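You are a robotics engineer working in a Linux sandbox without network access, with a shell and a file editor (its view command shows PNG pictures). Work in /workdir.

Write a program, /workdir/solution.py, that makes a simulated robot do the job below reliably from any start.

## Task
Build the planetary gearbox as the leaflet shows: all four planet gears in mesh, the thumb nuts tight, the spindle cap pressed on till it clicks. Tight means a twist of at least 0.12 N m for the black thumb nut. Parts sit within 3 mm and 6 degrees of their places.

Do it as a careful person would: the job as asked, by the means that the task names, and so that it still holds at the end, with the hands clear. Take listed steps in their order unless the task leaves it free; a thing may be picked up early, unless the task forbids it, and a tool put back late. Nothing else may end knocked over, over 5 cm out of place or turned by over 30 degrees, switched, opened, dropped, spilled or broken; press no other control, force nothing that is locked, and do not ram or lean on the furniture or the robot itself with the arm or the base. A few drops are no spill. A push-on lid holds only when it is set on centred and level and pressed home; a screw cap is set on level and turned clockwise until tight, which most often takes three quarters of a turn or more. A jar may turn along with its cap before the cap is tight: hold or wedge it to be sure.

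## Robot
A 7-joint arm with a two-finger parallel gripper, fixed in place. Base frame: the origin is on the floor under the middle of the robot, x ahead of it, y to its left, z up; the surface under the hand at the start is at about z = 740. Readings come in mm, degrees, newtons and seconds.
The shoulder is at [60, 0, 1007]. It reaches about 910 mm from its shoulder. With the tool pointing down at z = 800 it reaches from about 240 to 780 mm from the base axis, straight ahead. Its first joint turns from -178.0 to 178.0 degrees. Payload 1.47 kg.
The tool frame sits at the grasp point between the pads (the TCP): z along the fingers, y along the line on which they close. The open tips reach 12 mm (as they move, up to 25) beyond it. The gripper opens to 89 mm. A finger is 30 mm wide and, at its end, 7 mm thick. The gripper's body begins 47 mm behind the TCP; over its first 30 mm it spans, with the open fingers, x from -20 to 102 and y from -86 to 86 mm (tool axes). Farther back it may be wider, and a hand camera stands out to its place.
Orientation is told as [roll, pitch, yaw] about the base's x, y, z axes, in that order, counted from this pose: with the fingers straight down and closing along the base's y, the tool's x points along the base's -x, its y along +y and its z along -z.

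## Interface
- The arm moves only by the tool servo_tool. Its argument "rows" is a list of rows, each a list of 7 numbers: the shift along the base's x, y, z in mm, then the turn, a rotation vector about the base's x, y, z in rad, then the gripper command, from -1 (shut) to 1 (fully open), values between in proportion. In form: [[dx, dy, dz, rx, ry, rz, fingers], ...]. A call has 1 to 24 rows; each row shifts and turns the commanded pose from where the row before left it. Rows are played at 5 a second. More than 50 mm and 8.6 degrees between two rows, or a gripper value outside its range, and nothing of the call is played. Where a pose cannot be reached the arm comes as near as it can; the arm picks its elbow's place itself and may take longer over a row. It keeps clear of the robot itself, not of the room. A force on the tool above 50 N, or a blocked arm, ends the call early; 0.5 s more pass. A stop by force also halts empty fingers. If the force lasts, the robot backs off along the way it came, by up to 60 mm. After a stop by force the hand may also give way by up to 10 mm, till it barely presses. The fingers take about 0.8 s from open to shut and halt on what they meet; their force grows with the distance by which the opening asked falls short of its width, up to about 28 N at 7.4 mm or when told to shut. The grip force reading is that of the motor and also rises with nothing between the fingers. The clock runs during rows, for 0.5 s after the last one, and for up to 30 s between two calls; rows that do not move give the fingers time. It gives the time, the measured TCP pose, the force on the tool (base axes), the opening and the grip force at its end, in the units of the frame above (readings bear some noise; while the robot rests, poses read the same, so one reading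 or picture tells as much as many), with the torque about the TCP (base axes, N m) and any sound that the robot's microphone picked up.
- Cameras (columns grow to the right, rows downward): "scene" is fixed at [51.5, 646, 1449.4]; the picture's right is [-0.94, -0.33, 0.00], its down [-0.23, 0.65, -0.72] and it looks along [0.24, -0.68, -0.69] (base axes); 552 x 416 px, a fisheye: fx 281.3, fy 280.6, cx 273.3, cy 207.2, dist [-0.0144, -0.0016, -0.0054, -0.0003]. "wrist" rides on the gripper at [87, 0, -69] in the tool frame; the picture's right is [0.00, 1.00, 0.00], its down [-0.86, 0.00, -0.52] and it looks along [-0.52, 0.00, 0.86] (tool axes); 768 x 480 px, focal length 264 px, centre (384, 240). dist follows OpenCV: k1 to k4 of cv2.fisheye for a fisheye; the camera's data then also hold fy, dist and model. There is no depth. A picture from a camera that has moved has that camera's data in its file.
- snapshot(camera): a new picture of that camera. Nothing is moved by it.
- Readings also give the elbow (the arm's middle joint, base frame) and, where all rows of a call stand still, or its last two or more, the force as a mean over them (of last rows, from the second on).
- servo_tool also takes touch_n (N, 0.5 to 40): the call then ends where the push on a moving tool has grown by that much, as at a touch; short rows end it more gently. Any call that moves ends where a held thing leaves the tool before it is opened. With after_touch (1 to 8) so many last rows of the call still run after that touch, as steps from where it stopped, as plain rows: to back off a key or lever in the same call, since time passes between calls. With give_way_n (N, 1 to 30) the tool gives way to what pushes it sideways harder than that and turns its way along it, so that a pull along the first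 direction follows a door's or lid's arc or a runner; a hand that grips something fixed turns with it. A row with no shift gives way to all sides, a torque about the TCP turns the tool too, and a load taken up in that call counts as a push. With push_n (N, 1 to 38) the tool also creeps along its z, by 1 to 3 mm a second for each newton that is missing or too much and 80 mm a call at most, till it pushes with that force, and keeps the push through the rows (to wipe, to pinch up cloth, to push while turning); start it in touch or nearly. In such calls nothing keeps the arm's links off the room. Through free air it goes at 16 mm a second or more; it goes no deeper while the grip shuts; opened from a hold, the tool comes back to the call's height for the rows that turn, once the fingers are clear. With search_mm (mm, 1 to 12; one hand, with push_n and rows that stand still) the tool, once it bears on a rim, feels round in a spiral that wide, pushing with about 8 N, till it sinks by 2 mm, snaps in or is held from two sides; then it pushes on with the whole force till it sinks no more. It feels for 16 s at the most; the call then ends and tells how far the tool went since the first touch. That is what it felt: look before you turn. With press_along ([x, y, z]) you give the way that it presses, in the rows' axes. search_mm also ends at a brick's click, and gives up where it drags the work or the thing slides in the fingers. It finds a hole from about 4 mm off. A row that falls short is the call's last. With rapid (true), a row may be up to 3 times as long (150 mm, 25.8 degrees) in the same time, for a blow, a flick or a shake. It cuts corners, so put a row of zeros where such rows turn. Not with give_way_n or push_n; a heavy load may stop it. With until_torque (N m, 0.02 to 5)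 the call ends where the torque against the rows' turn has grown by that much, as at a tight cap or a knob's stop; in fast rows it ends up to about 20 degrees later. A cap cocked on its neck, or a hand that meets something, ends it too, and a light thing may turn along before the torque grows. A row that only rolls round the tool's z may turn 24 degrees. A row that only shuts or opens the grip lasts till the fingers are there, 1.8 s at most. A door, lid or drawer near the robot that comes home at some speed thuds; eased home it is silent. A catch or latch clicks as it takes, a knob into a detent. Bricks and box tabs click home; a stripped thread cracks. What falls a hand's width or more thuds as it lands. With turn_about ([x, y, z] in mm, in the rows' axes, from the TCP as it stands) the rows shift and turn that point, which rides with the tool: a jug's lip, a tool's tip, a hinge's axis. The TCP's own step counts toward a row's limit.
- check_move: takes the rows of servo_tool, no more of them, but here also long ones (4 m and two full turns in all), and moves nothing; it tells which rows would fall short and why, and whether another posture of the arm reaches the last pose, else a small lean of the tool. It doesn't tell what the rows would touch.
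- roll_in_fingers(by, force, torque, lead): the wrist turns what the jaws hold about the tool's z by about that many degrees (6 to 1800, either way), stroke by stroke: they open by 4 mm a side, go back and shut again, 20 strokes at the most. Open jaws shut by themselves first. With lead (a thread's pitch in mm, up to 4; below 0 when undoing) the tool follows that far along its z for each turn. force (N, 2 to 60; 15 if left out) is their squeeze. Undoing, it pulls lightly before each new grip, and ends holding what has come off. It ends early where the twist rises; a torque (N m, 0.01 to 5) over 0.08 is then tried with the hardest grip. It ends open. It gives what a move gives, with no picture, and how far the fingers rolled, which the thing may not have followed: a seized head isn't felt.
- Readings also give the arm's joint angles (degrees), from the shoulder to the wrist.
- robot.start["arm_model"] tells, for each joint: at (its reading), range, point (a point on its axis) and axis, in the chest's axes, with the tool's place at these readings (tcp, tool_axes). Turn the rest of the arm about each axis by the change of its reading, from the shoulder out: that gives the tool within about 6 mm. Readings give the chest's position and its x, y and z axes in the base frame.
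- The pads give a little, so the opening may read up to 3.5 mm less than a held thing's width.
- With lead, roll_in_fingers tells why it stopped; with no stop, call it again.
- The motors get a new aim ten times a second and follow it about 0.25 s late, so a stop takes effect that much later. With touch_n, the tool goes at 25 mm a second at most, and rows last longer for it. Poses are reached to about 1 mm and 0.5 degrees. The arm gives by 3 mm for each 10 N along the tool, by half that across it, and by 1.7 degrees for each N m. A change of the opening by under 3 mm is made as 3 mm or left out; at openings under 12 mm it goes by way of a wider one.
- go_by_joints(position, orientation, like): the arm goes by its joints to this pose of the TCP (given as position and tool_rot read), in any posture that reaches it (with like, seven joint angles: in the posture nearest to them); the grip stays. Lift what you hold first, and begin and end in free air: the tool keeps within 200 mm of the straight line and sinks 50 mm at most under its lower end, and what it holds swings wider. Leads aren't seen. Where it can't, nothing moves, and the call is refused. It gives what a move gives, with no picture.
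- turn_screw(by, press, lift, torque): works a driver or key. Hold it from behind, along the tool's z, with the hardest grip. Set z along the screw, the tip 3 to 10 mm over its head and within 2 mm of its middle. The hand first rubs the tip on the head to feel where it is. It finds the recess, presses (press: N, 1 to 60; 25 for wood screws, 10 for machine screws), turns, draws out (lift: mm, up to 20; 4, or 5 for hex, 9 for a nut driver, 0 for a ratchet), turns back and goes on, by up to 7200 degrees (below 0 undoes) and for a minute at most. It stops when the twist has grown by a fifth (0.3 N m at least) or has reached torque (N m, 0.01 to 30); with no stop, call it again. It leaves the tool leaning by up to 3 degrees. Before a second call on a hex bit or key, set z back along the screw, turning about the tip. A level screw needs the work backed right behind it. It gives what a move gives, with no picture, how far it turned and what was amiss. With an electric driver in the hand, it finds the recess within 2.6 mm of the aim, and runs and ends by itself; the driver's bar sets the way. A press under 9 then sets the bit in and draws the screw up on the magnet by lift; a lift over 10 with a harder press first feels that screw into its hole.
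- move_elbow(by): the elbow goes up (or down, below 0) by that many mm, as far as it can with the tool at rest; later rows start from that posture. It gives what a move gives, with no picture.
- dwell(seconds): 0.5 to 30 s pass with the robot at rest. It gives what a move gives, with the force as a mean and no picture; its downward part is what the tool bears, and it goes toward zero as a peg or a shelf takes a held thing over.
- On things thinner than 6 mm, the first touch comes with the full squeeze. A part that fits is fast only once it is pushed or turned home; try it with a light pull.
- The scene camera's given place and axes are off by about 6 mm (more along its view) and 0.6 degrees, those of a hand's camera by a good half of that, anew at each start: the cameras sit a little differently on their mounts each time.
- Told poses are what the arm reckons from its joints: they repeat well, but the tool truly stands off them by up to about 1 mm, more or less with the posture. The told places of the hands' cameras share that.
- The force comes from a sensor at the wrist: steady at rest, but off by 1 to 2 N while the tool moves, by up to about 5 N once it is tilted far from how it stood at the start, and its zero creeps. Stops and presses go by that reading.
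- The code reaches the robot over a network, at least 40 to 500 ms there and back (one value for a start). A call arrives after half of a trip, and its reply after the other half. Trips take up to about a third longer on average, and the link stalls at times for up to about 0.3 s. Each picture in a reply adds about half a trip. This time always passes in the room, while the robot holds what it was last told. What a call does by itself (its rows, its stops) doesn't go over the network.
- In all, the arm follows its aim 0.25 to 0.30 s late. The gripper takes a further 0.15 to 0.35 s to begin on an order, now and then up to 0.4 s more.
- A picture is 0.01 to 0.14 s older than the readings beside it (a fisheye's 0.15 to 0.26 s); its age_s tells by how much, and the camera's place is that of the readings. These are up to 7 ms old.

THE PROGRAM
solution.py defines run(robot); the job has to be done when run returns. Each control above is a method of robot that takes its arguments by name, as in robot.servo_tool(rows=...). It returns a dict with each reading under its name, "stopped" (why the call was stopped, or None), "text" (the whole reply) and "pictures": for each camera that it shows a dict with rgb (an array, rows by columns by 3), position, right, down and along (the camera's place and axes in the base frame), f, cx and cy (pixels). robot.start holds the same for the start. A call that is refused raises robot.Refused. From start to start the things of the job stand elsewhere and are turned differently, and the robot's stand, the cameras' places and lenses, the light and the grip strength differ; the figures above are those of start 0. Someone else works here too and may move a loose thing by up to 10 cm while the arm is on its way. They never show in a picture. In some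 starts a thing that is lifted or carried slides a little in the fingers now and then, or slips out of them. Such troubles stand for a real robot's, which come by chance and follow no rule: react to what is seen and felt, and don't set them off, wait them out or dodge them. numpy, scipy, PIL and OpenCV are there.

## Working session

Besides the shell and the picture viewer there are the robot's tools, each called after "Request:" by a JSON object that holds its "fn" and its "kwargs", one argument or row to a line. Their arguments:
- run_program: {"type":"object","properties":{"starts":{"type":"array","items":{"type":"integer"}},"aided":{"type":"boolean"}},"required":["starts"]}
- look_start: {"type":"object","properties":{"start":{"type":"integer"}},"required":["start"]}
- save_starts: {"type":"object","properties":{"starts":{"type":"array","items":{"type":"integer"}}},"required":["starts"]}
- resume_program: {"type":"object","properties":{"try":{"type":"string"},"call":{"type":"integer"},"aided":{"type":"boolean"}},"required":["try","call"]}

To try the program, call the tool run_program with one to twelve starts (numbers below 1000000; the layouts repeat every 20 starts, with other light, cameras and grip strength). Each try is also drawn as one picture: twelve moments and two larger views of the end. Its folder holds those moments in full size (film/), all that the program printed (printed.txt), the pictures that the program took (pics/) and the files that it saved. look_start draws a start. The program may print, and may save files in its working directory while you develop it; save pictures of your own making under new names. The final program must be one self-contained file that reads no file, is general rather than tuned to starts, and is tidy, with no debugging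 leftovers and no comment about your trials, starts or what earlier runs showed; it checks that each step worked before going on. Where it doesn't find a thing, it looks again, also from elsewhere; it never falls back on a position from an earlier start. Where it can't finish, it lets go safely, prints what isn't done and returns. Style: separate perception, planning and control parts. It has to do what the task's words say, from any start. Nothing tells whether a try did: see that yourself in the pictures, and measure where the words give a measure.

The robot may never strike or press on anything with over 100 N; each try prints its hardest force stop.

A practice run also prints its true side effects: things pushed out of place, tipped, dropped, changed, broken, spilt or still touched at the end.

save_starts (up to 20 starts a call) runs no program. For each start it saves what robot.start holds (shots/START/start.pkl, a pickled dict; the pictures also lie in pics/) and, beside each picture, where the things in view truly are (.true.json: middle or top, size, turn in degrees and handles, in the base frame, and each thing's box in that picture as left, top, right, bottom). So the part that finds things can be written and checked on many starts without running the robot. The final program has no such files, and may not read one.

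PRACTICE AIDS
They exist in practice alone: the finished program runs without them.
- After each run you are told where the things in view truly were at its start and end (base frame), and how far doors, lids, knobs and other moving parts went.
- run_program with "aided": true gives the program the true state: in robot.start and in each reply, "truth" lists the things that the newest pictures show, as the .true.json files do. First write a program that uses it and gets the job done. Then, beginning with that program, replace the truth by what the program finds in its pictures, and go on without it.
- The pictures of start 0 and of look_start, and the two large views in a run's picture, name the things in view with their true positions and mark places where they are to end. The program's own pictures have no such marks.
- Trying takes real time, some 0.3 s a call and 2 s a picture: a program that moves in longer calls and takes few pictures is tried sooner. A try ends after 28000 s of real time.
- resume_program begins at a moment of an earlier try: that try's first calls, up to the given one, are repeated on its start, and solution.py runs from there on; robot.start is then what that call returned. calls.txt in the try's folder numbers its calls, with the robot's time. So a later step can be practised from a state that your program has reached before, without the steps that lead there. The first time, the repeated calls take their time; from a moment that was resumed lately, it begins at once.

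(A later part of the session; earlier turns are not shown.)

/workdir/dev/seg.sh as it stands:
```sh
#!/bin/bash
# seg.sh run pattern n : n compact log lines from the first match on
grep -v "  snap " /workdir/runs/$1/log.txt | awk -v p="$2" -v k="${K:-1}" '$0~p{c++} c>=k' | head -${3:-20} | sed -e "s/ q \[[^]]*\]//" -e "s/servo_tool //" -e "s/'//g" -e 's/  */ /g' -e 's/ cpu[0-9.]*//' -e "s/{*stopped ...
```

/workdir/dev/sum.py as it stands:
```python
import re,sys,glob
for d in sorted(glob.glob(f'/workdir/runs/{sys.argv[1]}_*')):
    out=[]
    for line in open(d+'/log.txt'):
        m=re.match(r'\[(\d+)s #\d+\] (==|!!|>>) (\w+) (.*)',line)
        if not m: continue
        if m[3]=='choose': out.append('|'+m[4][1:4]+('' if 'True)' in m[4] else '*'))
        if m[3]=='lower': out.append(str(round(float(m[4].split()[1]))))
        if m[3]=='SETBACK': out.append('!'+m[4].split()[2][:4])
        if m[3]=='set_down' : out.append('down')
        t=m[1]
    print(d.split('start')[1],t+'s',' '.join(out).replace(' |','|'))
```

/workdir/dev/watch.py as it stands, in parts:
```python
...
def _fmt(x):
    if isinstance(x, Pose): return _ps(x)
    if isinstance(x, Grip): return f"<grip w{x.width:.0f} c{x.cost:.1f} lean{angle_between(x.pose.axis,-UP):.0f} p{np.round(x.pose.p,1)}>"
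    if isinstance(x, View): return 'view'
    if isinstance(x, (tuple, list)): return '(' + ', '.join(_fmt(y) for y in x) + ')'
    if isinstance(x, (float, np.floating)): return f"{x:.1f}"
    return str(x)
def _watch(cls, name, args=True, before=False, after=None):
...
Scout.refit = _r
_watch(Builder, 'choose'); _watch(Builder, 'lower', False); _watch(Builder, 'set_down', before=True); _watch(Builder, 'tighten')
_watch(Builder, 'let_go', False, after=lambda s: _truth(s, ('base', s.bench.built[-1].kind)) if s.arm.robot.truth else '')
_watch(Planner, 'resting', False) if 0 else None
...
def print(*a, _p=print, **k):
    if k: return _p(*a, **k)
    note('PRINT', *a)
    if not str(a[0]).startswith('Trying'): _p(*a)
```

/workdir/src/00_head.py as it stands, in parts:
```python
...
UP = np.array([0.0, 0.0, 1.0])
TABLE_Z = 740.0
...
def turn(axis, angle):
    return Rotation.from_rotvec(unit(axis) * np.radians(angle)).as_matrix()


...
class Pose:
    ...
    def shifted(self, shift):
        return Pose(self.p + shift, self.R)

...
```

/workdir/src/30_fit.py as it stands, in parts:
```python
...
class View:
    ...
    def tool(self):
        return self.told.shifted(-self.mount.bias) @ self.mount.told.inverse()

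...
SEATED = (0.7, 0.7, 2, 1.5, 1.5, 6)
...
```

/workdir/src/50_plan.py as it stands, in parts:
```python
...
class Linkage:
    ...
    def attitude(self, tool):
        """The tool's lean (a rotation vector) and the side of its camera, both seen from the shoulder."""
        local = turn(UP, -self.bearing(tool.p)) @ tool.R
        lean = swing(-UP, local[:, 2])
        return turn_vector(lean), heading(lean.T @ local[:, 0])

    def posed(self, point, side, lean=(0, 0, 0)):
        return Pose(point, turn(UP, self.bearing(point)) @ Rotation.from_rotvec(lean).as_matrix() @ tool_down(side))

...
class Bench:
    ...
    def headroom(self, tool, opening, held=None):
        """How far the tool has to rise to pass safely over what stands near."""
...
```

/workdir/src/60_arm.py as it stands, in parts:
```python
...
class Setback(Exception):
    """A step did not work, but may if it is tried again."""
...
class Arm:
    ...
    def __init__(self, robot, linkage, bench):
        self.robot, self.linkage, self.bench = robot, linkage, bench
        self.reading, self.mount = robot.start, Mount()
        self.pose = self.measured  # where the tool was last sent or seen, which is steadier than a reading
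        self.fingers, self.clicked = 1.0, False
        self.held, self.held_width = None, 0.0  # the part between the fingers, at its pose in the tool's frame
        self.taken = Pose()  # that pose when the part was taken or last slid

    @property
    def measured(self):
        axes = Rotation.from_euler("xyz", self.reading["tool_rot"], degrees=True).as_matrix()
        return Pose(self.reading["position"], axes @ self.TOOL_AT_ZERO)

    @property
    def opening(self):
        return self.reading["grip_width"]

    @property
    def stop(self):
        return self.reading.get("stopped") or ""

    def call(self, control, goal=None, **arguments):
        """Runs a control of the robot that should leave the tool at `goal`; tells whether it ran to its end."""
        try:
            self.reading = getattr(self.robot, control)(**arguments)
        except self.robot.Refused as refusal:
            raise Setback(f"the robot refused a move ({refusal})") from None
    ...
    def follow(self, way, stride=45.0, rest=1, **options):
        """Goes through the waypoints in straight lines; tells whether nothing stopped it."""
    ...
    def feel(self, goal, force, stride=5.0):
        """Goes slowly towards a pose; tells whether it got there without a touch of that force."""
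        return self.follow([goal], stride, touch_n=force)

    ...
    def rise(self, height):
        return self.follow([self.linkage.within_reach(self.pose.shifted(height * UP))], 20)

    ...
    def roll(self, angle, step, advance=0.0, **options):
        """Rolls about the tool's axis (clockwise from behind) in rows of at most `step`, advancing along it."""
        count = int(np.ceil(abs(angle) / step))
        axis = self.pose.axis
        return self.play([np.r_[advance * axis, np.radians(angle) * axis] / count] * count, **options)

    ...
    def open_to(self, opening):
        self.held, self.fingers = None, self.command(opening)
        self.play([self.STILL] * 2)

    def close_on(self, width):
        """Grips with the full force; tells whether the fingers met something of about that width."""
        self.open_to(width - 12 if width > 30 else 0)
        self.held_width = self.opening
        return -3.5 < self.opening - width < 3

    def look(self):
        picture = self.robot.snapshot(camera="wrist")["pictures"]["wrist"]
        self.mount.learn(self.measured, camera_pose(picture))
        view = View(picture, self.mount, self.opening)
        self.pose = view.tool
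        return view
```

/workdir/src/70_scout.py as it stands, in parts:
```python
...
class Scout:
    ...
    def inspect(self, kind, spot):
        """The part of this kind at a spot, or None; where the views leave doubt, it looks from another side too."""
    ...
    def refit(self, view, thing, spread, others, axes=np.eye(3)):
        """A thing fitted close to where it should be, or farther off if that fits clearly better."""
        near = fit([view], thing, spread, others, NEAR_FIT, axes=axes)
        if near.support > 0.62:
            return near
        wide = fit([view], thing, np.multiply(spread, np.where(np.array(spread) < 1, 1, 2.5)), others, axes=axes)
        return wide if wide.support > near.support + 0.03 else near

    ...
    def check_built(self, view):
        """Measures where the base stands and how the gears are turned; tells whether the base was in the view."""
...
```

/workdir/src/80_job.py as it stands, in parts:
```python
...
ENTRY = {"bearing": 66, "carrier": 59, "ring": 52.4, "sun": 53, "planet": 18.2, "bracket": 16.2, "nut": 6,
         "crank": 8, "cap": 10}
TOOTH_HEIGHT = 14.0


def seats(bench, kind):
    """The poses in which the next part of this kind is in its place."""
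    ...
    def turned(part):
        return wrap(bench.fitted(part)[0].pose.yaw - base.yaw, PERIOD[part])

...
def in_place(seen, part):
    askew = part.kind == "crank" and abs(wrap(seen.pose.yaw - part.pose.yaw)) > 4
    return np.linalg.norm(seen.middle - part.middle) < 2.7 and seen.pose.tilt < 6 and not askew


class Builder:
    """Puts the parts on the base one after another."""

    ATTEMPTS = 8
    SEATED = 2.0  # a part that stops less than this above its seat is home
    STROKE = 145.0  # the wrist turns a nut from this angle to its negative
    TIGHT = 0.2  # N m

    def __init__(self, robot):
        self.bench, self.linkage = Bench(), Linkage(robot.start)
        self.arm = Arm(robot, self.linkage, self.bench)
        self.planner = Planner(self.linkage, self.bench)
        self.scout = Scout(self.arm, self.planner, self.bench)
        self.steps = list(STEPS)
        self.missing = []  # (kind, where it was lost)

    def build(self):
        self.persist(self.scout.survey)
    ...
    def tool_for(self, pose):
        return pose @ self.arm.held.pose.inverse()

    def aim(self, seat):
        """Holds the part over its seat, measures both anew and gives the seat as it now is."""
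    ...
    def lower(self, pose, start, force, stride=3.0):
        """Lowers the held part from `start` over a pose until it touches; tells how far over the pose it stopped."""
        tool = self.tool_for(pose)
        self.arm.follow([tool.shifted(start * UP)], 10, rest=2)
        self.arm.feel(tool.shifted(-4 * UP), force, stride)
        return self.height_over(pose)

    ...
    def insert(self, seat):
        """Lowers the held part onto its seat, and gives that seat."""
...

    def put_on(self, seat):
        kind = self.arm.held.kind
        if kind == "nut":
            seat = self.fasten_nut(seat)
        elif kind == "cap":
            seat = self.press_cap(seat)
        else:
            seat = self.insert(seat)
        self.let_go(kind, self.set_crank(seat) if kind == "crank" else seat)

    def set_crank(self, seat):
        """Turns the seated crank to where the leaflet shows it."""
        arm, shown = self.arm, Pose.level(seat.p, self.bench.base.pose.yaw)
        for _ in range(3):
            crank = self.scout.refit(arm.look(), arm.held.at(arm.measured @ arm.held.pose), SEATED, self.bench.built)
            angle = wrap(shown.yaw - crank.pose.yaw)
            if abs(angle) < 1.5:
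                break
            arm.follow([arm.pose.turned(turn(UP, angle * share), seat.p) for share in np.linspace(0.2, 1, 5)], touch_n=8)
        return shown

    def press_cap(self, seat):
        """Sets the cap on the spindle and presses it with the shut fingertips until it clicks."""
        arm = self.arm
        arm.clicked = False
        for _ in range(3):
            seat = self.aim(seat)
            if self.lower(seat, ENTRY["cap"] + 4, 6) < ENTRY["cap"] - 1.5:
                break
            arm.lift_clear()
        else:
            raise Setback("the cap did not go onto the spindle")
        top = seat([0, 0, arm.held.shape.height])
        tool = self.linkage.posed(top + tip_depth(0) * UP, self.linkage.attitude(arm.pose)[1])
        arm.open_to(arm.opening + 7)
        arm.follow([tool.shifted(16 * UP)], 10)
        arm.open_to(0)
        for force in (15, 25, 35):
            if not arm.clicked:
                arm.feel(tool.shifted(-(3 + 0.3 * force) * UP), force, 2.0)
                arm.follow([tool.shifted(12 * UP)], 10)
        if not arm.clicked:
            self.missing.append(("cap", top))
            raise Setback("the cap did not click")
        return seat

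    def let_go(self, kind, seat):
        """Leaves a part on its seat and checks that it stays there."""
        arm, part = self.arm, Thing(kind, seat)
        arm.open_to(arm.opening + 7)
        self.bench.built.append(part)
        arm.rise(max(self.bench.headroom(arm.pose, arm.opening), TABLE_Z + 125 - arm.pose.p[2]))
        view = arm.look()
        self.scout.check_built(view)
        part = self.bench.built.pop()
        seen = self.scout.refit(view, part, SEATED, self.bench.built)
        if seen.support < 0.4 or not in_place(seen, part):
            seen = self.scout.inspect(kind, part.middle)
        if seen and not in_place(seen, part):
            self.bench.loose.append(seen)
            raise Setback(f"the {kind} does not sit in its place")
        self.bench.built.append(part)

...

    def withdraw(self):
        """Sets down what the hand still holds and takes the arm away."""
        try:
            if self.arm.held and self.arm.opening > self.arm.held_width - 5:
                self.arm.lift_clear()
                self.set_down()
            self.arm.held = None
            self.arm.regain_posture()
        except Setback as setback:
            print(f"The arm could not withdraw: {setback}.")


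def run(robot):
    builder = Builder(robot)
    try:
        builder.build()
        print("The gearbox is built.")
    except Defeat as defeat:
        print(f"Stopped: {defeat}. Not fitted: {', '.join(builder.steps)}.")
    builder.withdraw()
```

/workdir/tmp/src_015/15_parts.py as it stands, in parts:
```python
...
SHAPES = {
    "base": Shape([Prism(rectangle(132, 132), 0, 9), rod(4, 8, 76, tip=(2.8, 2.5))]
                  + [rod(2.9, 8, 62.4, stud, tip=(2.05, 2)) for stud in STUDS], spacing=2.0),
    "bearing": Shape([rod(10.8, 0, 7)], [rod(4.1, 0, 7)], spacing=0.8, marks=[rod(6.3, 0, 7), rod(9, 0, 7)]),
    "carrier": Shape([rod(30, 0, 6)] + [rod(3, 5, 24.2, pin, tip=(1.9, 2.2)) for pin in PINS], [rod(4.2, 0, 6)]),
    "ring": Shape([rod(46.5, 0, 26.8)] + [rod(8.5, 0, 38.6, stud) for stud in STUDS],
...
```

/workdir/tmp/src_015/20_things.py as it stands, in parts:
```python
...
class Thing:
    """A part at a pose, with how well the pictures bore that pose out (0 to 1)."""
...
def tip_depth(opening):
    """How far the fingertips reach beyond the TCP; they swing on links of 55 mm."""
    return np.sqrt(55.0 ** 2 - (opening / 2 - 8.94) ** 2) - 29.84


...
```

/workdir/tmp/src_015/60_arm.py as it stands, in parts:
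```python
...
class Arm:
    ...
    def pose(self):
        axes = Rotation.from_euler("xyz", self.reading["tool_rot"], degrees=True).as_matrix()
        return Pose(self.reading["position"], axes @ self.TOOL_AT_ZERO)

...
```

```bash
cd /workdir; cat > tmp/t19.py <<'E'
import re,sys
for s in sys.argv[1:]:
    txt=open(f'runs/016_start{s}/log.txt').read()
    print('=====',s, 'grip',max(float(x) for x in re.findall(r' w [\d.]+ ([\d.]+) q',txt)))
    line=''; y0=None
    for l in txt.splitlines():
        if 'EXP' not in l: continue
        l=l.split('EXP ')[1]
        if l.startswith('stroke'):
            p=l.split(); line+=f" {float(p[2]):.0f}{'S' if len(p)>3 else ''}"
        elif l.startswith('zero'):
            if line: print('strokes',line); line=''
            m=re.match(r'zero \[.*, (\S+)\] nut (\S+) base (\S+) .*press (\S+) height (\S+)',l); z=float(m[1]); y0=float(m[2]); b0=float(m[3]); line=f'  zero {z} press {m[4]} h {m[5]}:'
        elif l.startswith('open'):
            m=re.match(r'open \[.*, (\S+)\] nut (\S+) base (\S+)',l); print(line,f'| open nut {(y0-float(m[2])+180)%360-180:.0f} base {b0-float(m[3]):.0f}'); line=''
        elif l[0].isdigit():
            m=re.match(r'(\d+) Tz (\S+) .* nut (\S+) base (\S+)',l); line+=f" {float(m[2])*100:.0f}/{(y0-float(m[3])+180)%360-180:.0f}"
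        else: print('  ',l[:420])
E
python tmp/t19.py 57 60 63 64
```

```text
===== 57 grip 21.6
strokes  290 290 290 290 290 257S
  zero -0.01 press 0 h 8.5: 5/5 5/10 6/15 10/19 13/22 12/24 8/24 8/24 9/25 6/25 11/25 11/25 12/25 10/26 12/26 13/26 5/26 9/27 | open nut 27 base 0
  zero -0.01 press 0 h 5.5: 10/0 7/0 12/0 13/0 12/1 14/1 13/1 7/1 | open nut 1 base 0
strokes  290 290 290 290 290 268S
  zero 0.0 press 2 h 8.5: 6/5 10/10 8/12 9/12 10/14 11/17 8/17 10/17 11/18 14/20 12/20 17/21 10/21 10/21 7/22 10/22 7/22 14/22 | open nut 22 base 0
  zero 0.0 press 0 h 5.5: 15/0 14/1 11/1 12/1 11/2 6/2 8/2 11/2 | open nut 2 base 0
   before roll nut 18.0 base -44.0 [399.0, 252.0]
   rolled time: 613.5 | position: [414.0, 200.8, 830.8] | tool_rot: [-0.1, -0.4, -122.1] | ft_force: [-0.2, -0.1, 0.1] | mean force: [-0.37, -0.05, 0.23] | torque: [0.01, -0.03, 0.0] | grip_width: 37.1 | grip_force: 0.2 | joint angles: [13.7, 1.4, 15.9, 140.4, -0.7, 38.6, -27.7] | elbow: [113.1, 28.0, 1299.1] | chest position: [-0.0, 0.0, 1006.8] | chest axes: [[1.0, 0.0, 0.0], [0.0, 1.0, 0.0], [0.0, 0.0, 1.0]] | finger
strokes  290 290 290 290 290 257S
  zero 0.0 press 0 h 8.5: 5/1 11/1 12/1 10/1 16/1 14/2 10/2 17/2 11/3 7/3 11/3 13/3 9/3 13/3 15/4 10/4 11/4 13/4 | open nut 5 base 0
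  zero 0.0 press 0 h 5.5: 9/0 10/0 14/0 9/0 10/0 15/0 15/1 13/1 | open nut 1 base 0
===== 60 grip 28.8
strokes  290 290 290 290 290 259S
  zero -0.01 press 0 h 8.5: 5/5 2/10 11/15 13/20 13/24 11/24 14/24 11/24 -2/25 8/25 9/25 7/25 8/25 15/25 14/26 12/26 13/26 11/26 | open nut 27 base 0
  zero 0.0 press 0 h 5.5: 11/0 10/0 9/0 12/0 15/0 17/1 13/1 18/1 | open nut 1 base 0
strokes  290 290 290 290 290 261S
  zero 0.0 press 2 h 8.5: 3/5 6/9 11/14 12/17 13/20 17/23 12/23 13/24 20/24 14/24 10/25 11/25 10/25 11/25 15/25 18/26 15/26 14/26 | open nut 27 base 0
  zero -0.01 press 0 h 5.5: 16/0 8/0 10/0 10/0 10/1 9/1 14/1 14/1 | open nut 1 base 0
   before roll nut -69.0 base -39.0 [433.0, 303.0]
   rolled time: 637.3 | position: [452.7, 253.1, 830.0] | tool_rot: [-0.1, -0.1, -105.8] | ft_force: [0.0, 0.2, -0.4] | mean force: [0.07, 0.14, -0.28] | torque: [-0.04, -0.01, -0.02] | grip_width: 37.2 | grip_force: 0.0 | joint angles: [12.9, 11.9, 20.2, 127.7, -6.1, 41.4, -37.1] | elbow: [162.0, 41.9, 1284.0] | chest position: [0.2, 0.0, 1007.0] | chest axes: [[1.0, 0.0, 0.0], [0.0, 1.0, 0.0], [0.0, 0.0, 1.0]] | finge
strokes  290 290 290 290 290 256S
  zero -0.01 press 0 h 8.5: 11/0 14/0 12/1 6/1 9/1 18/1 8/2 14/2 16/2 8/3 9/3 12/3 7/3 7/3 12/3 15/4 11/4 13/4 | open nut 4 base 0
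  zero -0.01 press 0 h 5.5: 14/1 8/1 10/1 7/1 8/1 12/1 16/2 14/2 | open nut 2 base 0
===== 63 grip 24.7
strokes  290 290 290 290 290 226S
  zero 0.0 press 0 h 8.5: 7/5 10/10 14/15 18/18 19/19 16/19 16/20 16/20 11/20 12/21 14/21 12/21 17/21 15/22 14/22 13/22 16/23 14/23 | open nut 23 base 0
  zero 0.0 press 0 h 5.5: 14/0 16/0 12/1 13/1 17/1 18/1 17/2 19/2 | open nut 2 base 0
strokes  290 290 290 290 290 222S
  zero 0.0 press 2 h 8.5: 10/4 -3/8 12/12 14/14 19/15 17/17 17/19 14/19 18/20 18/20 11/20 14/21 13/21 13/21 12/21 16/22 16/22 18/22 | open nut 22 base 0
  zero 0.0 press 0 h 5.5: 19/1 10/1 5/1 14/1 14/1 11/2 14/2 18/2 | open nut 2 base 0
   before roll nut 97.0 base -52.0 [461.0, 386.0]
   rolled time: 836.9 | position: [468.7, 332.5, 829.5] | tool_rot: [0.1, -0.2, -108.3] | ft_force: [-0.1, 0.2, 0.2] | mean force: [-0.1, 0.17, 0.21] | torque: [0.0, -0.04, -0.01] | grip_width: 37.5 | grip_force: 0.0 | joint angles: [7.2, 24.9, 34.5, 113.3, -19.2, 47.4, -19.3] | elbow: [218.0, 50.1, 1255.1] | chest position: [0.1, 0.1, 1007.0] | chest axes: [[1.0, 0.0, 0.0], [0.0, 1.0, 0.0], [0.0, 0.0, 1.0]] | fingers r
strokes  290 290 290 290 290 254S
  zero -0.01 press 0 h 8.5: 14/5 15/7 13/7 9/8 18/8 12/8 14/8 9/9 12/9 9/9 19/9 14/10 14/10 13/10 14/11 6/11 10/11 11/11 | open nut 11 base 0
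  zero -0.02 press 0 h 5.5: 13/0 13/1 17/1 11/1 15/1 19/2 13/2 11/2 | open nut 2 base 0
===== 64 grip 28.7
strokes  290 290 290 290 290 258S
  zero 0.01 press 0 h 8.5: 5/5 4/9 11/14 12/20 19/24 22/26 21/27 10/27 15/28 10/28 11/28 13/28 20/29 15/29 15/29 17/30 13/30 9/30 | open nut 30 base 0
  zero 0.0 press 0 h 5.5: 9/0 12/1 14/1 11/1 19/1 14/2 21/2 18/2 | open nut 2 base 0
strokes  290 161S 290 290 290 290 98S
  zero 0.0 press 2 h 8.5: 10/5 5/10 8/13 9/15 12/18 17/21 20/24 17/26 12/26 16/26 13/27 11/27 12/27 12/27 9/27 14/28 17/28 15/28 | open nut 28 base 0
  zero 0.0 press 0 h 5.5: 16/1 21/1 15/1 12/1 15/2 14/2 15/2 17/2 | open nut 2 base 0
   before roll nut -53.0 base -63.0 [484.0, 216.0]
   rolled time: 730.9 | position: [480.5, 162.2, 830.3] | tool_rot: [-0.1, 0.1, -102.8] | ft_force: [0.1, 0.1, 0.4] | mean force: [0.14, 0.13, 0.44] | torque: [-0.01, 0.01, 0.0] | grip_width: 37.1 | grip_force: 0.1 | joint angles: [-2.1, 9.2, 23.2, 131.4, -5.3, 40.3, -52.3] | elbow: [154.9, 16.9, 1289.1] | chest position: [0.1, -0.0, 1007.0] | chest axes: [[1.0, 0.0, 0.0], [0.0, 1.0, 0.0], [0.0, 0.0, 1.0]] | fingers rol
strokes  290 195S 290 290 290 290 68S
  zero 0.01 press 0 h 8.5: 15/0 16/1 17/2 9/2 12/2 12/3 11/3 11/3 16/3 15/4 18/4 17/4 14/5 9/5 14/5 10/5 10/5 15/6 | open nut 6 base 0
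  zero 0.01 press 0 h 5.5: 15/0 15/0 12/1 17/1 13/1 13/1 13/1 12/1 | open nut 2 base 0
```

```bash
cd /workdir && python dev/sum.py 016; grep -h "SETBACK" runs/016_*/log.txt | cut -c1-100; for s in 60 57; do dev/seg.sh 016_start$s "choose .cap" 40 | tail -n +11 | cut -c1-170; done
```

```text
57 694s |rin 50 0|bra -1|nut 5|nut 5|nut 5|cap 2
60 717s |rin -1|bra -1|nut 4|nut 5|nut !did|nut 5|cap 1
63 936s |rin 0|bra -1|nut 6|nut 6|nut* down|nut 4|cap 1
64 832s |rin 0|bra 0|nut 5|nut 5|nut 6|cap 1
[509s #293] !! SETBACK the fingers did not get round the nut
[707s #400] == check_held -> True p[ 0.2 0.1 29.4] axis[-0.2 -0. ] yaw-0.0 s0.53
[707s #400] == check_built -> True [(base,[432.8,301.7],-38.9,0.72)]
[708s #401] {n: 3,d: [0.4,-0.2,-7.4]} -> [432.5,302.2,849.2] [-0.2,-0.3,-129.2] F [-0.14,0.13,-0.48] T [-0.03,-0.01,-0.01] w 18.0 28.4 
[710s #402] {touch_n: 6,n: 8,d: [0.0,0.0,-18.0]} -> [433.0,302.7,836.4] [-0.2,-0.3,-129.2] F [0.0,-0.1,0.3] T [-0.01,-0.01,-0.01] w 18.0 27.4 TOUCH r7
[710s #402] == lower -> 1.0
[712s #403] {n: 2,d: [0.0,0.0,0.0]} -> [432.0,302.3,836.2] [-0.2,-0.3,-129.2] F [-0.01,0.1,-0.27] T [-0.04,0.0,-0.01] w 25.1 0.0 {heard: snap} 
[713s #404] {n: 4,d: [-0.2,-1.0,25.0]} -> [432.3,301.2,860.6] [0.1,0.2,-129.2] F [-0.3,0.1,-0.6] T [-0.02,-0.04,-0.01] w 25.1 0.1 
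[715s #405] {n: 2,d: [0.0,0.0,0.0]} -> [432.3,301.2,860.6] [0.1,0.2,-129.2] F [-0.2,-0.03,-0.46] T [-0.03,-0.04,-0.01] w 0.0 22.4 
[716s #406] {n: 2,d: [0.0,0.0,0.0]} -> [432.3,301.2,860.6] [0.1,0.2,-129.2] F [-0.18,-0.01,-0.48] T [-0.03,-0.04,-0.02] w 8.1 0.2 
[717s #407] {n: 2,d: [0.0,0.0,3.6]} -> [432.0,300.7,864.7] [0.1,0.2,-129.2] F [0.1,0.0,-0.6] T [0.0,0.02,-0.01] w 8.1 0.0 
[717s #408] == check_built -> True [(base,[432.6,301.8],-38.9,0.72)]
[717s #408] == seen cap [ 0. 0. -0.8] [ 1. -1.2 0.1] s0.50
[717s #408] == let_go TRUTH base [433.0,303.0,778.0] y-39 t0; cap [433.0,303.0,815.0] y8 t0
[717s #408] PRINT The gearbox is built.
[720s #409] {n: 6,d: [0.0,0.0,80.0]} -> [431.8,301.3,945.0] [0.1,0.2,-129.2] F [0.1,-0.2,-0.6] T [0.02,0.02,-0.02] w 8.1 0.1 
[721s #410] {n: 5,d: [-37.7,-30.5,135.4]} -> [394.6,270.3,1079.6] [0.1,0.3,-129.2] F [-0.2,0.1,-0.5] T [-0.04,-0.03,-0.01] w 8.1 0.0 
[722s #411] go_by_joints {position: [394.55,270.4,1080.0],orientation: [0.0,0.0,-141.04],like: [38.96,-9.46,0.0,108.59,0.01,80.87,0.0]} -> [394.7,270.3,1080.0] [0.1,0.2,-
[679s #392] == check_held -> True p[-0.2 0.1 29. ] axis[-0.1 0.1] yaw-0.0 s0.58
[679s #392] == check_built -> True [(base,[398.3,251.9],-43.7,0.77)]
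[681s #393] {n: 3,d: [0.0,-1.4,-7.2]} -> [397.9,252.0,848.9] [0.0,-0.1,-133.5] F [-0.53,0.54,0.21] T [-0.08,-0.05,-0.01] w 17.9 20.8 
[683s #394] {touch_n: 6,n: 8,d: [0.0,0.0,-18.0]} -> [398.7,252.4,836.5] [0.1,0.2,-133.5] F [0.0,0.6,1.7] T [-0.01,-0.07,0.0] w 17.9 20.5 TOUCH r8
[683s #394] == lower -> 1.5
[684s #395] {n: 2,d: [0.0,0.0,0.0]} -> [398.8,252.5,836.5] [0.1,0.2,-133.5] F [-0.31,0.12,0.7] T [-0.01,-0.03,-0.01] w 25.4 0.0 
[686s #396] {n: 4,d: [-0.4,-0.5,24.9]} -> [398.4,252.2,861.4] [0.1,0.2,-133.5] F [-0.2,0.1,0.6] T [-0.01,-0.03,0.0] w 25.4 0.1 
[687s #397] {n: 2,d: [0.0,0.0,0.0]} -> [398.4,252.2,861.4] [0.1,0.1,-133.5] F [-0.13,0.22,0.52] T [-0.05,0.01,-0.01] w 0.0 16.3 
[690s #398] {touch_n: 15,n: 13,d: [0.0,0.0,-23.5]} -> [399.2,252.2,845.6] [-0.1,-0.1,-133.6] F [-1.4,-0.2,1.8] T [-0.06,-0.07,-0.01] w 0.0 16.5 {heard: snap,TOUCH r13
[692s #399] {n: 3,d: [-0.9,-0.3,11.8]} -> [398.0,252.1,856.8] [0.2,0.2,-133.6] F [0.0,0.6,0.3] T [-0.09,0.02,-0.01] w 0.0 16.2 
[693s #400] {n: 2,d: [0.0,0.0,0.0]} -> [398.1,252.1,856.9] [0.2,0.2,-133.6] F [-0.21,0.6,0.5] T [-0.07,0.03,0.0] w 8.2 0.0 
[694s #401] {n: 2,d: [0.0,0.0,7.6]} -> [398.7,253.0,865.2] [0.2,0.3,-133.6] F [-0.6,0.4,0.1] T [-0.06,-0.08,-0.01] w 8.2 0.0 
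[694s #402] == check_built -> True [(base,[398.4,251.9],-43.7,0.77)]
[694s #402] == seen cap [ 0.2 0.2 -1. ] [ 0.4 -0.2 -0.2] s0.56
[694s #402] == let_go TRUTH base [399.0,252.0,778.0] y-44 t0; cap [399.0,252.0,813.0] y158 t0
[694s #402] PRINT The gearbox is built.
[696s #403] {n: 6,d: [0.0,0.0,80.0]} -> [398.4,252.5,944.5] [0.2,0.2,-133.6] F [-0.5,0.7,0.3] T [-0.12,-0.07,-0.01] w 8.2 0.1 
[698s #404] {n: 5,d: [5.9,4.4,134.9]} -> [404.4,256.9,1079.4] [0.2,0.3,-133.6] F [-0.7,0.6,0.1] T [-0.09,-0.09,-0.01] w 8.2 0.0 
[699s #405] go_by_joints {position: [404.62,257.18,1080.0],orientation: [0.0,0.0,-143.27],like: [36.71,-9.48,0.0,108.57,0.0,80.91,-0.01]} -> [404.4,257.1,1080.2] [-0.1,-0
```

```bash
cd /workdir && python - <<'E'
def sub(path, old, new):
    s=open(path).read(); assert s.count(old)==1,(path,old,s.count(old)); open(path,'w').write(s.replace(old,new))
def between(path, a, b, new):
    s=open(path).read(); i=s.index(a); j=s.index(b,i); open(path,'w').write(s[:i]+new+s[j:])
J='src/80_job.py'
between(J,'    def put_on','    def set_crank','''    def put_on(self, seat):
        """Fits the held part.  A nut is checked by its twist and the cap by its click, all others by a look."""
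        kind = self.arm.held.kind
        if kind in ("nut", "cap"):
            self.let_go(Thing(kind, self.fasten_nut(seat) if kind == "nut" else self.press_cap(seat)))
        else:
            seat = self.insert(seat)
            self.let_go(Thing(kind, self.set_crank(seat) if kind == "crank" else seat))
            self.confirm()

''')
sub(J,'''        for force in (15, 25, 35):
            if not arm.clicked:
                arm.feel(tool.shifted(-(3 + 0.3 * force) * UP), force, 2.0)
                arm.follow([tool.shifted(12 * UP)], 10)
        if not arm.clicked:
            self.missing.append(("cap", top))
            raise Setback("the cap did not click")
        return seat
''','''        for force in (15, 25, 35):
            arm.feel(tool.shifted(-(3 + 0.3 * force) * UP), force, 2.0)
            arm.follow([tool.shifted(12 * UP)], 10)
            if arm.clicked:
                return seat
        self.missing.append(("cap", top))
        raise Setback("the cap did not click")
''')
between(J,'    def let_go','    def withdraw','''    def let_go(self, part):
        arm = self.arm
        arm.open_to(arm.held_width + 7)
        self.bench.built.append(part)
        arm.rise(max(self.bench.headroom(arm.pose, arm.opening), TABLE_Z + 125 - arm.pose.p[2]))

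    def confirm(self):
        """Checks that the part fitted last has stayed in its place."""
        view = self.arm.look()
        self.scout.check_built(view)
        part = self.bench.built.pop()
        seen = self.scout.refit(view, part, SEATED, self.bench.built)
        if seen.support < 0.4 or not in_place(seen, part):
            seen = self.scout.inspect(part.kind, part.middle)
        if seen and not in_place(seen, part):
            self.bench.loose.append(seen)
            raise Setback(f"the {part.kind} does not sit in its place")
        self.bench.built.append(part)

    def fasten_nut(self, seat):
        """Sets the held nut on its stud and starts it, then runs it down and tightens it."""
        arm = self.arm
        seat = self.aim(min(seats(self.bench, "nut"),
                            key=lambda pose: abs(self.linkage.attitude(self.tool_for(pose))[1] - self.STROKE + 8)))
        if abs(self.lower(seat, ENTRY["nut"] + 4, 5, 2.0) - ENTRY["nut"]) > 3.5:
            raise Setback("the nut did not land on its stud")
        start, side = arm.pose.shifted(-1.2 * UP), arm.side
        arm.follow([start.turned(turn(UP, -angle), seat.p).shifted(-angle / 360 * PITCH * UP)
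                    for angle in np.arange(0, side + self.STROKE, 8)], until_torque=0.1)
        twist = self.run_down(seat, arm.held_width, THREAD_LENGTH - (side - arm.side) / 360 * PITCH)
        if twist < TIGHT / 2:
            self.give_up_nut(seat, "the nut did not take the thread")
        if twist < TIGHT:
            self.faults.append(f"a thumb nut took a twist of only {twist:.2f} N m")
        return seat

    def run_down(self, seat, width, left):
        """Turns a nut that stands `left` over its seat, stroke by stroke; gives the greatest twist that it bore."""
        arm, sweep, twist = self.arm, 2 * self.STROKE, 0.0
        for _ in range(12):
            self.regrip(seat.shifted(max(left, 0) * UP), width)
            free = arm.roll(sweep, 23.5 if left > 1.3 else 12.1, sweep / 360 * PITCH, until_torque=TIGHT / 2)
            left -= (self.STROKE - arm.side) / 360 * PITCH
            if not free and left < 2:
                twist = max(twist, self.tighten(seat, width))
            if twist > 1.25 * TIGHT:
                break
        return twist

    def regrip(self, pose, width):
        """Lets go of the nut at this pose, turns the wrist back and grips it again."""
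        arm = self.arm
        arm.open_to(width + 9)
        arm.roll(arm.side - self.STROKE, 23.5)
        arm.follow([self.linkage.posed(pose([0, 0, 8 + tip_depth(width)]), self.STROKE)])
        if not arm.close_on(width):
            self.give_up_nut(pose, "the nut came off its stud")

    def tighten(self, seat, width):
        """Turns the seated nut on in small steps, till the fingers slide on it; gives the greatest twist."""
        arm, twists = self.arm, []
        self.regrip(seat, width)
        for _ in range(16):
            arm.roll(5, 2.5)
            twists.append(arm.twist)
        arm.open_to(width + 9)
        return max(twists) - arm.twist

    def give_up_nut(self, pose, reason):
        self.arm.open_to(2 * SHAPES["nut"].radius + 9)
        self.arm.rise(40)
        self.missing.append(("nut", pose.p))
        raise Setback(reason)

''')
sub(J,'''    TIGHT = 0.2  # N m
''','')
sub(J,'''TOOTH_HEIGHT = 14.0
''','''TOOTH_HEIGHT = 14.0
PITCH, THREAD_LENGTH = 1.0, 5.5
TIGHT = 0.12  # N m
''')
sub(J,'''        self.missing = []  # (kind, where it was lost)
''','''        self.missing = []  # (kind, where it was lost)
        self.faults = []
''')
sub(J,'''        print("The gearbox is built.")
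''','''        print(f"All parts are fitted, but {'; '.join(builder.faults)}." if builder.faults else "The gearbox is built.")
''')
sub(J,'self.linkage.attitude(arm.pose)[1])\n        arm.open_to(arm.opening + 7)','arm.side)\n        arm.open_to(arm.opening + 7)')
sub('src/60_arm.py','''    @property
    def opening(self):
''','''    @property
    def side(self):
        return self.linkage.attitude(self.pose)[1]

    @property
    def twist(self):
        return self.reading["torque"][2]

    @property
    def opening(self):
''')
s=open('dev/watch.py').read()
s=s.replace("_watch(Builder, 'tighten')","_watch(Builder, 'tighten', False); _watch(Builder, 'run_down', False)").replace('return f"{x:.1f}"','return f"{x:.2f}"')
s=s.replace("_watch(Builder, 'let_go', False,","_watch(Builder, 'put_on', False,")
open('dev/watch.py','w').write(s)
E
python build.py watch trace; python -c "
exec(open('dev/lib.py').read()); print(SHAPES['nut'].radius)"; dev/seg.sh 016_start60 "choose .nut" 400 | grep -B9 -A8 "SETBACK" | cut -c1-150; dev/seg.sh 016_start57 "choose .ring" 26 | cut -c1-150 | tail -19
```

```text
2056 lines
12.150000000000002
[492s #285] == choose (nut) -> (<nut p[593.54 56.68 748.27] yaw11.3 tilt0.1 s0.70>,<grip w24 c0.5 lean0 p[ 0. 0. 32.6]>,True)
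[498s #286] {n: 24,d: [182.4,-218.2,-20.8]} -> [562.8,93.5,843.2] [0.0,0.2,-150.0] F [0.1,0.1,-0.6] T [-0.02,0.01,-0.01] w 33.2 0.1 
[500s #287] {n: 6,d: [30.4,-36.4,-3.5]} -> [593.5,56.8,839.3] [0.0,0.2,-168.7] F [0.08,-0.06,-0.31] T [0.0,-0.02,-0.01] w 33.2 0.1 
[500s #288] == seen nut [-0. -0.1 -0.1] [ 0. -0. 2.6] s0.66
[502s #289] {n: 3,d: [-0.0,-0.2,-33.3]} -> [593.2,56.9,806.2] [0.0,0.2,-166.5] F [0.0,0.1,-0.1] T [-0.02,0.0,-0.01] w 33.2 0.1 
[504s #290] {touch_n: 5,n: 7,d: [0.0,-0.0,-25.0]} -> [593.3,57.0,781.5] [0.0,0.2,-166.5] F [0.1,-0.1,-0.1] T [0.01,0.02,-0.01] w 33.2 0.0 
[506s #291] {n: 2,d: [0.0,0.0,0.0]} -> [593.2,57.0,781.6] [0.0,0.2,-166.5] F [0.1,0.06,-0.12] T [-0.02,0.02,-0.01] w 0.0 20.8 
[507s #292] {n: 2,d: [0.0,0.0,0.0]} -> [593.3,57.0,781.6] [0.0,0.2,-166.5] F [0.11,0.04,-0.11] T [-0.03,0.05,-0.01] w 32.9 0.0 
[509s #293] {n: 4,d: [-0.1,0.0,50.0]} -> [593.0,57.0,831.2] [0.0,0.2,-166.5] F [0.1,-0.1,-0.6] T [0.01,0.01,-0.01] w 32.9 0.0 
[509s #293] !! SETBACK the fingers did not get round the nut
[509s #293] PRINT Trying again: the fingers did not get round the nut.
[509s #293] >> find (nut,[593.54 56.68 755.27])
[511s #294] {n: 5,d: [-24.7,-2.6,99.2]} -> [568.6,53.7,930.9] [0.1,0.0,-174.1] F [-0.26,0.0,-0.16] T [-0.01,0.06,-0.02] w 88.7 0.1 
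[512s #296] {n: 5,d: [-25.8,-18.8,-80.9]} -> [542.3,34.7,849.1] [0.0,0.1,-169.3] F [0.17,0.1,-0.57] T [0.01,0.04,-0.02] w 88.7 0.1 
[514s #298] {n: 5,d: [-20.3,108.6,0.7]} -> [522.7,144.0,850.0] [0.0,0.1,-169.3] F [0.12,0.5,-0.35] T [0.01,0.05,-0.01] w 88.7 0.2 
[514s #299] == inspect (nut,[557.04 93.68]) -> <nut p[557.74 94.06 747.9 ] yaw0.5 tilt0.0 s0.72>
[514s #299] == find -> <nut p[557.74 94.06 747.9 ] yaw0.5 tilt0.0 s0.72>
[514s #299] == choose (nut) -> (<nut p[557.74 94.06 747.9 ] yaw0.5 tilt0.0 s0.72>,<grip w24 c0.5 lean0 p[ 0. 0. 32.6]>,True)
[127s #86] == check_held -> True p[64. -0.3 39.4] axis[ 0.1 -0. ] yaw-90.3 s0.78
[132s #87] {n: 22,d: [155.4,-288.2,33.2]} -> [334.8,267.4,866.9] [0.0,0.1,166.8] F [0.23,0.11,-1.05] T [0.01,0.06,-0.01] w 16.8 21.2 
[132s #88] == check_held -> False p[62.7 -0.9 43.1] axis[ 4. -0.1] yaw-90.9 s0.78
[132s #88] == check_built -> True [(base,[398.9,252.4],-43.4,0.77)]
[134s #89] {n: 5,d: [0.3,0.1,-0.4]} -> [334.9,268.3,866.7] [0.1,3.9,165.6] F [0.07,-0.12,-1.54] T [0.04,0.03,0.01] w 16.8 20.6 
[134s #90] == check_held -> True p[62.7 -0.9 43.1] axis[ 4. -0.] yaw-91.0 s0.79
[134s #90] == check_built -> True [(base,[398.5,252.5],-43.3,0.77)]
[136s #91] {n: 5,d: [-0.2,-0.4,-22.0]} -> [334.5,267.2,844.9] [0.0,4.2,165.6] F [0.2,0.21,-0.94] T [-0.02,0.09,0.0] w 16.8 20.6 
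[137s #92] {touch_n: 6,n: 22,d: [0.0,-0.0,-60.4]} -> [335.3,267.8,838.6] [-0.1,4.2,165.6] F [-0.3,-0.1,-1.0] T [0.04,0.07,0.01] w 16.8 21.0 TOUCH r4
[137s #92] == lower -> 50.2
[138s #93] {n: 3,d: [-0.5,-0.1,1.8]} -> [334.2,267.6,840.2] [0.0,4.2,165.6] F [-0.17,-0.46,-0.91] T [0.06,0.02,0.0] w 16.8 21.0 
[144s #94] {touch_n: 13,n: 24,d: [0.0,0.0,-47.8]} -> [334.5,267.2,793.1] [-0.1,4.2,165.6] F [0.2,-0.3,-0.9] T [0.05,0.08,0.0] w 16.8 20.9 
[145s #95] {touch_n: 13,n: 5,d: [0.0,0.0,-8.0]} -> [335.0,267.9,788.1] [0.0,4.2,165.9] F [-3.1,-0.5,7.3] T [-0.06,-0.04,-0.12] w 16.8 20.5 
[145s #95] == lower -> -0.3
[148s #96] {n: 2,d: [0.0,0.0,0.0]} -> [334.9,267.9,788.1] [0.0,4.2,165.9] F [-0.01,0.51,-0.37] T [-0.09,-0.01,-0.01] w 24.2 0.0 
[150s #97] {n: 6,d: [0.0,0.0,80.4]} -> [334.4,267.8,865.5] [0.0,4.2,165.9] F [-0.2,-0.4,-0.3] T [0.05,-0.03,0.0] w 24.2 0.1 
[150s #98] == check_built -> True [(base,[398.3,252.5],-43.4,0.77)]
[150s #98] == seen ring [ 0. 0.4 -1.8] [-0.1 0.3 0. ] s0.81
[150s #98] == let_go TRUTH base [398.0,252.0,778.0] y-43 t0; ring [404.0,258.0,769.0] y-43 t0
```

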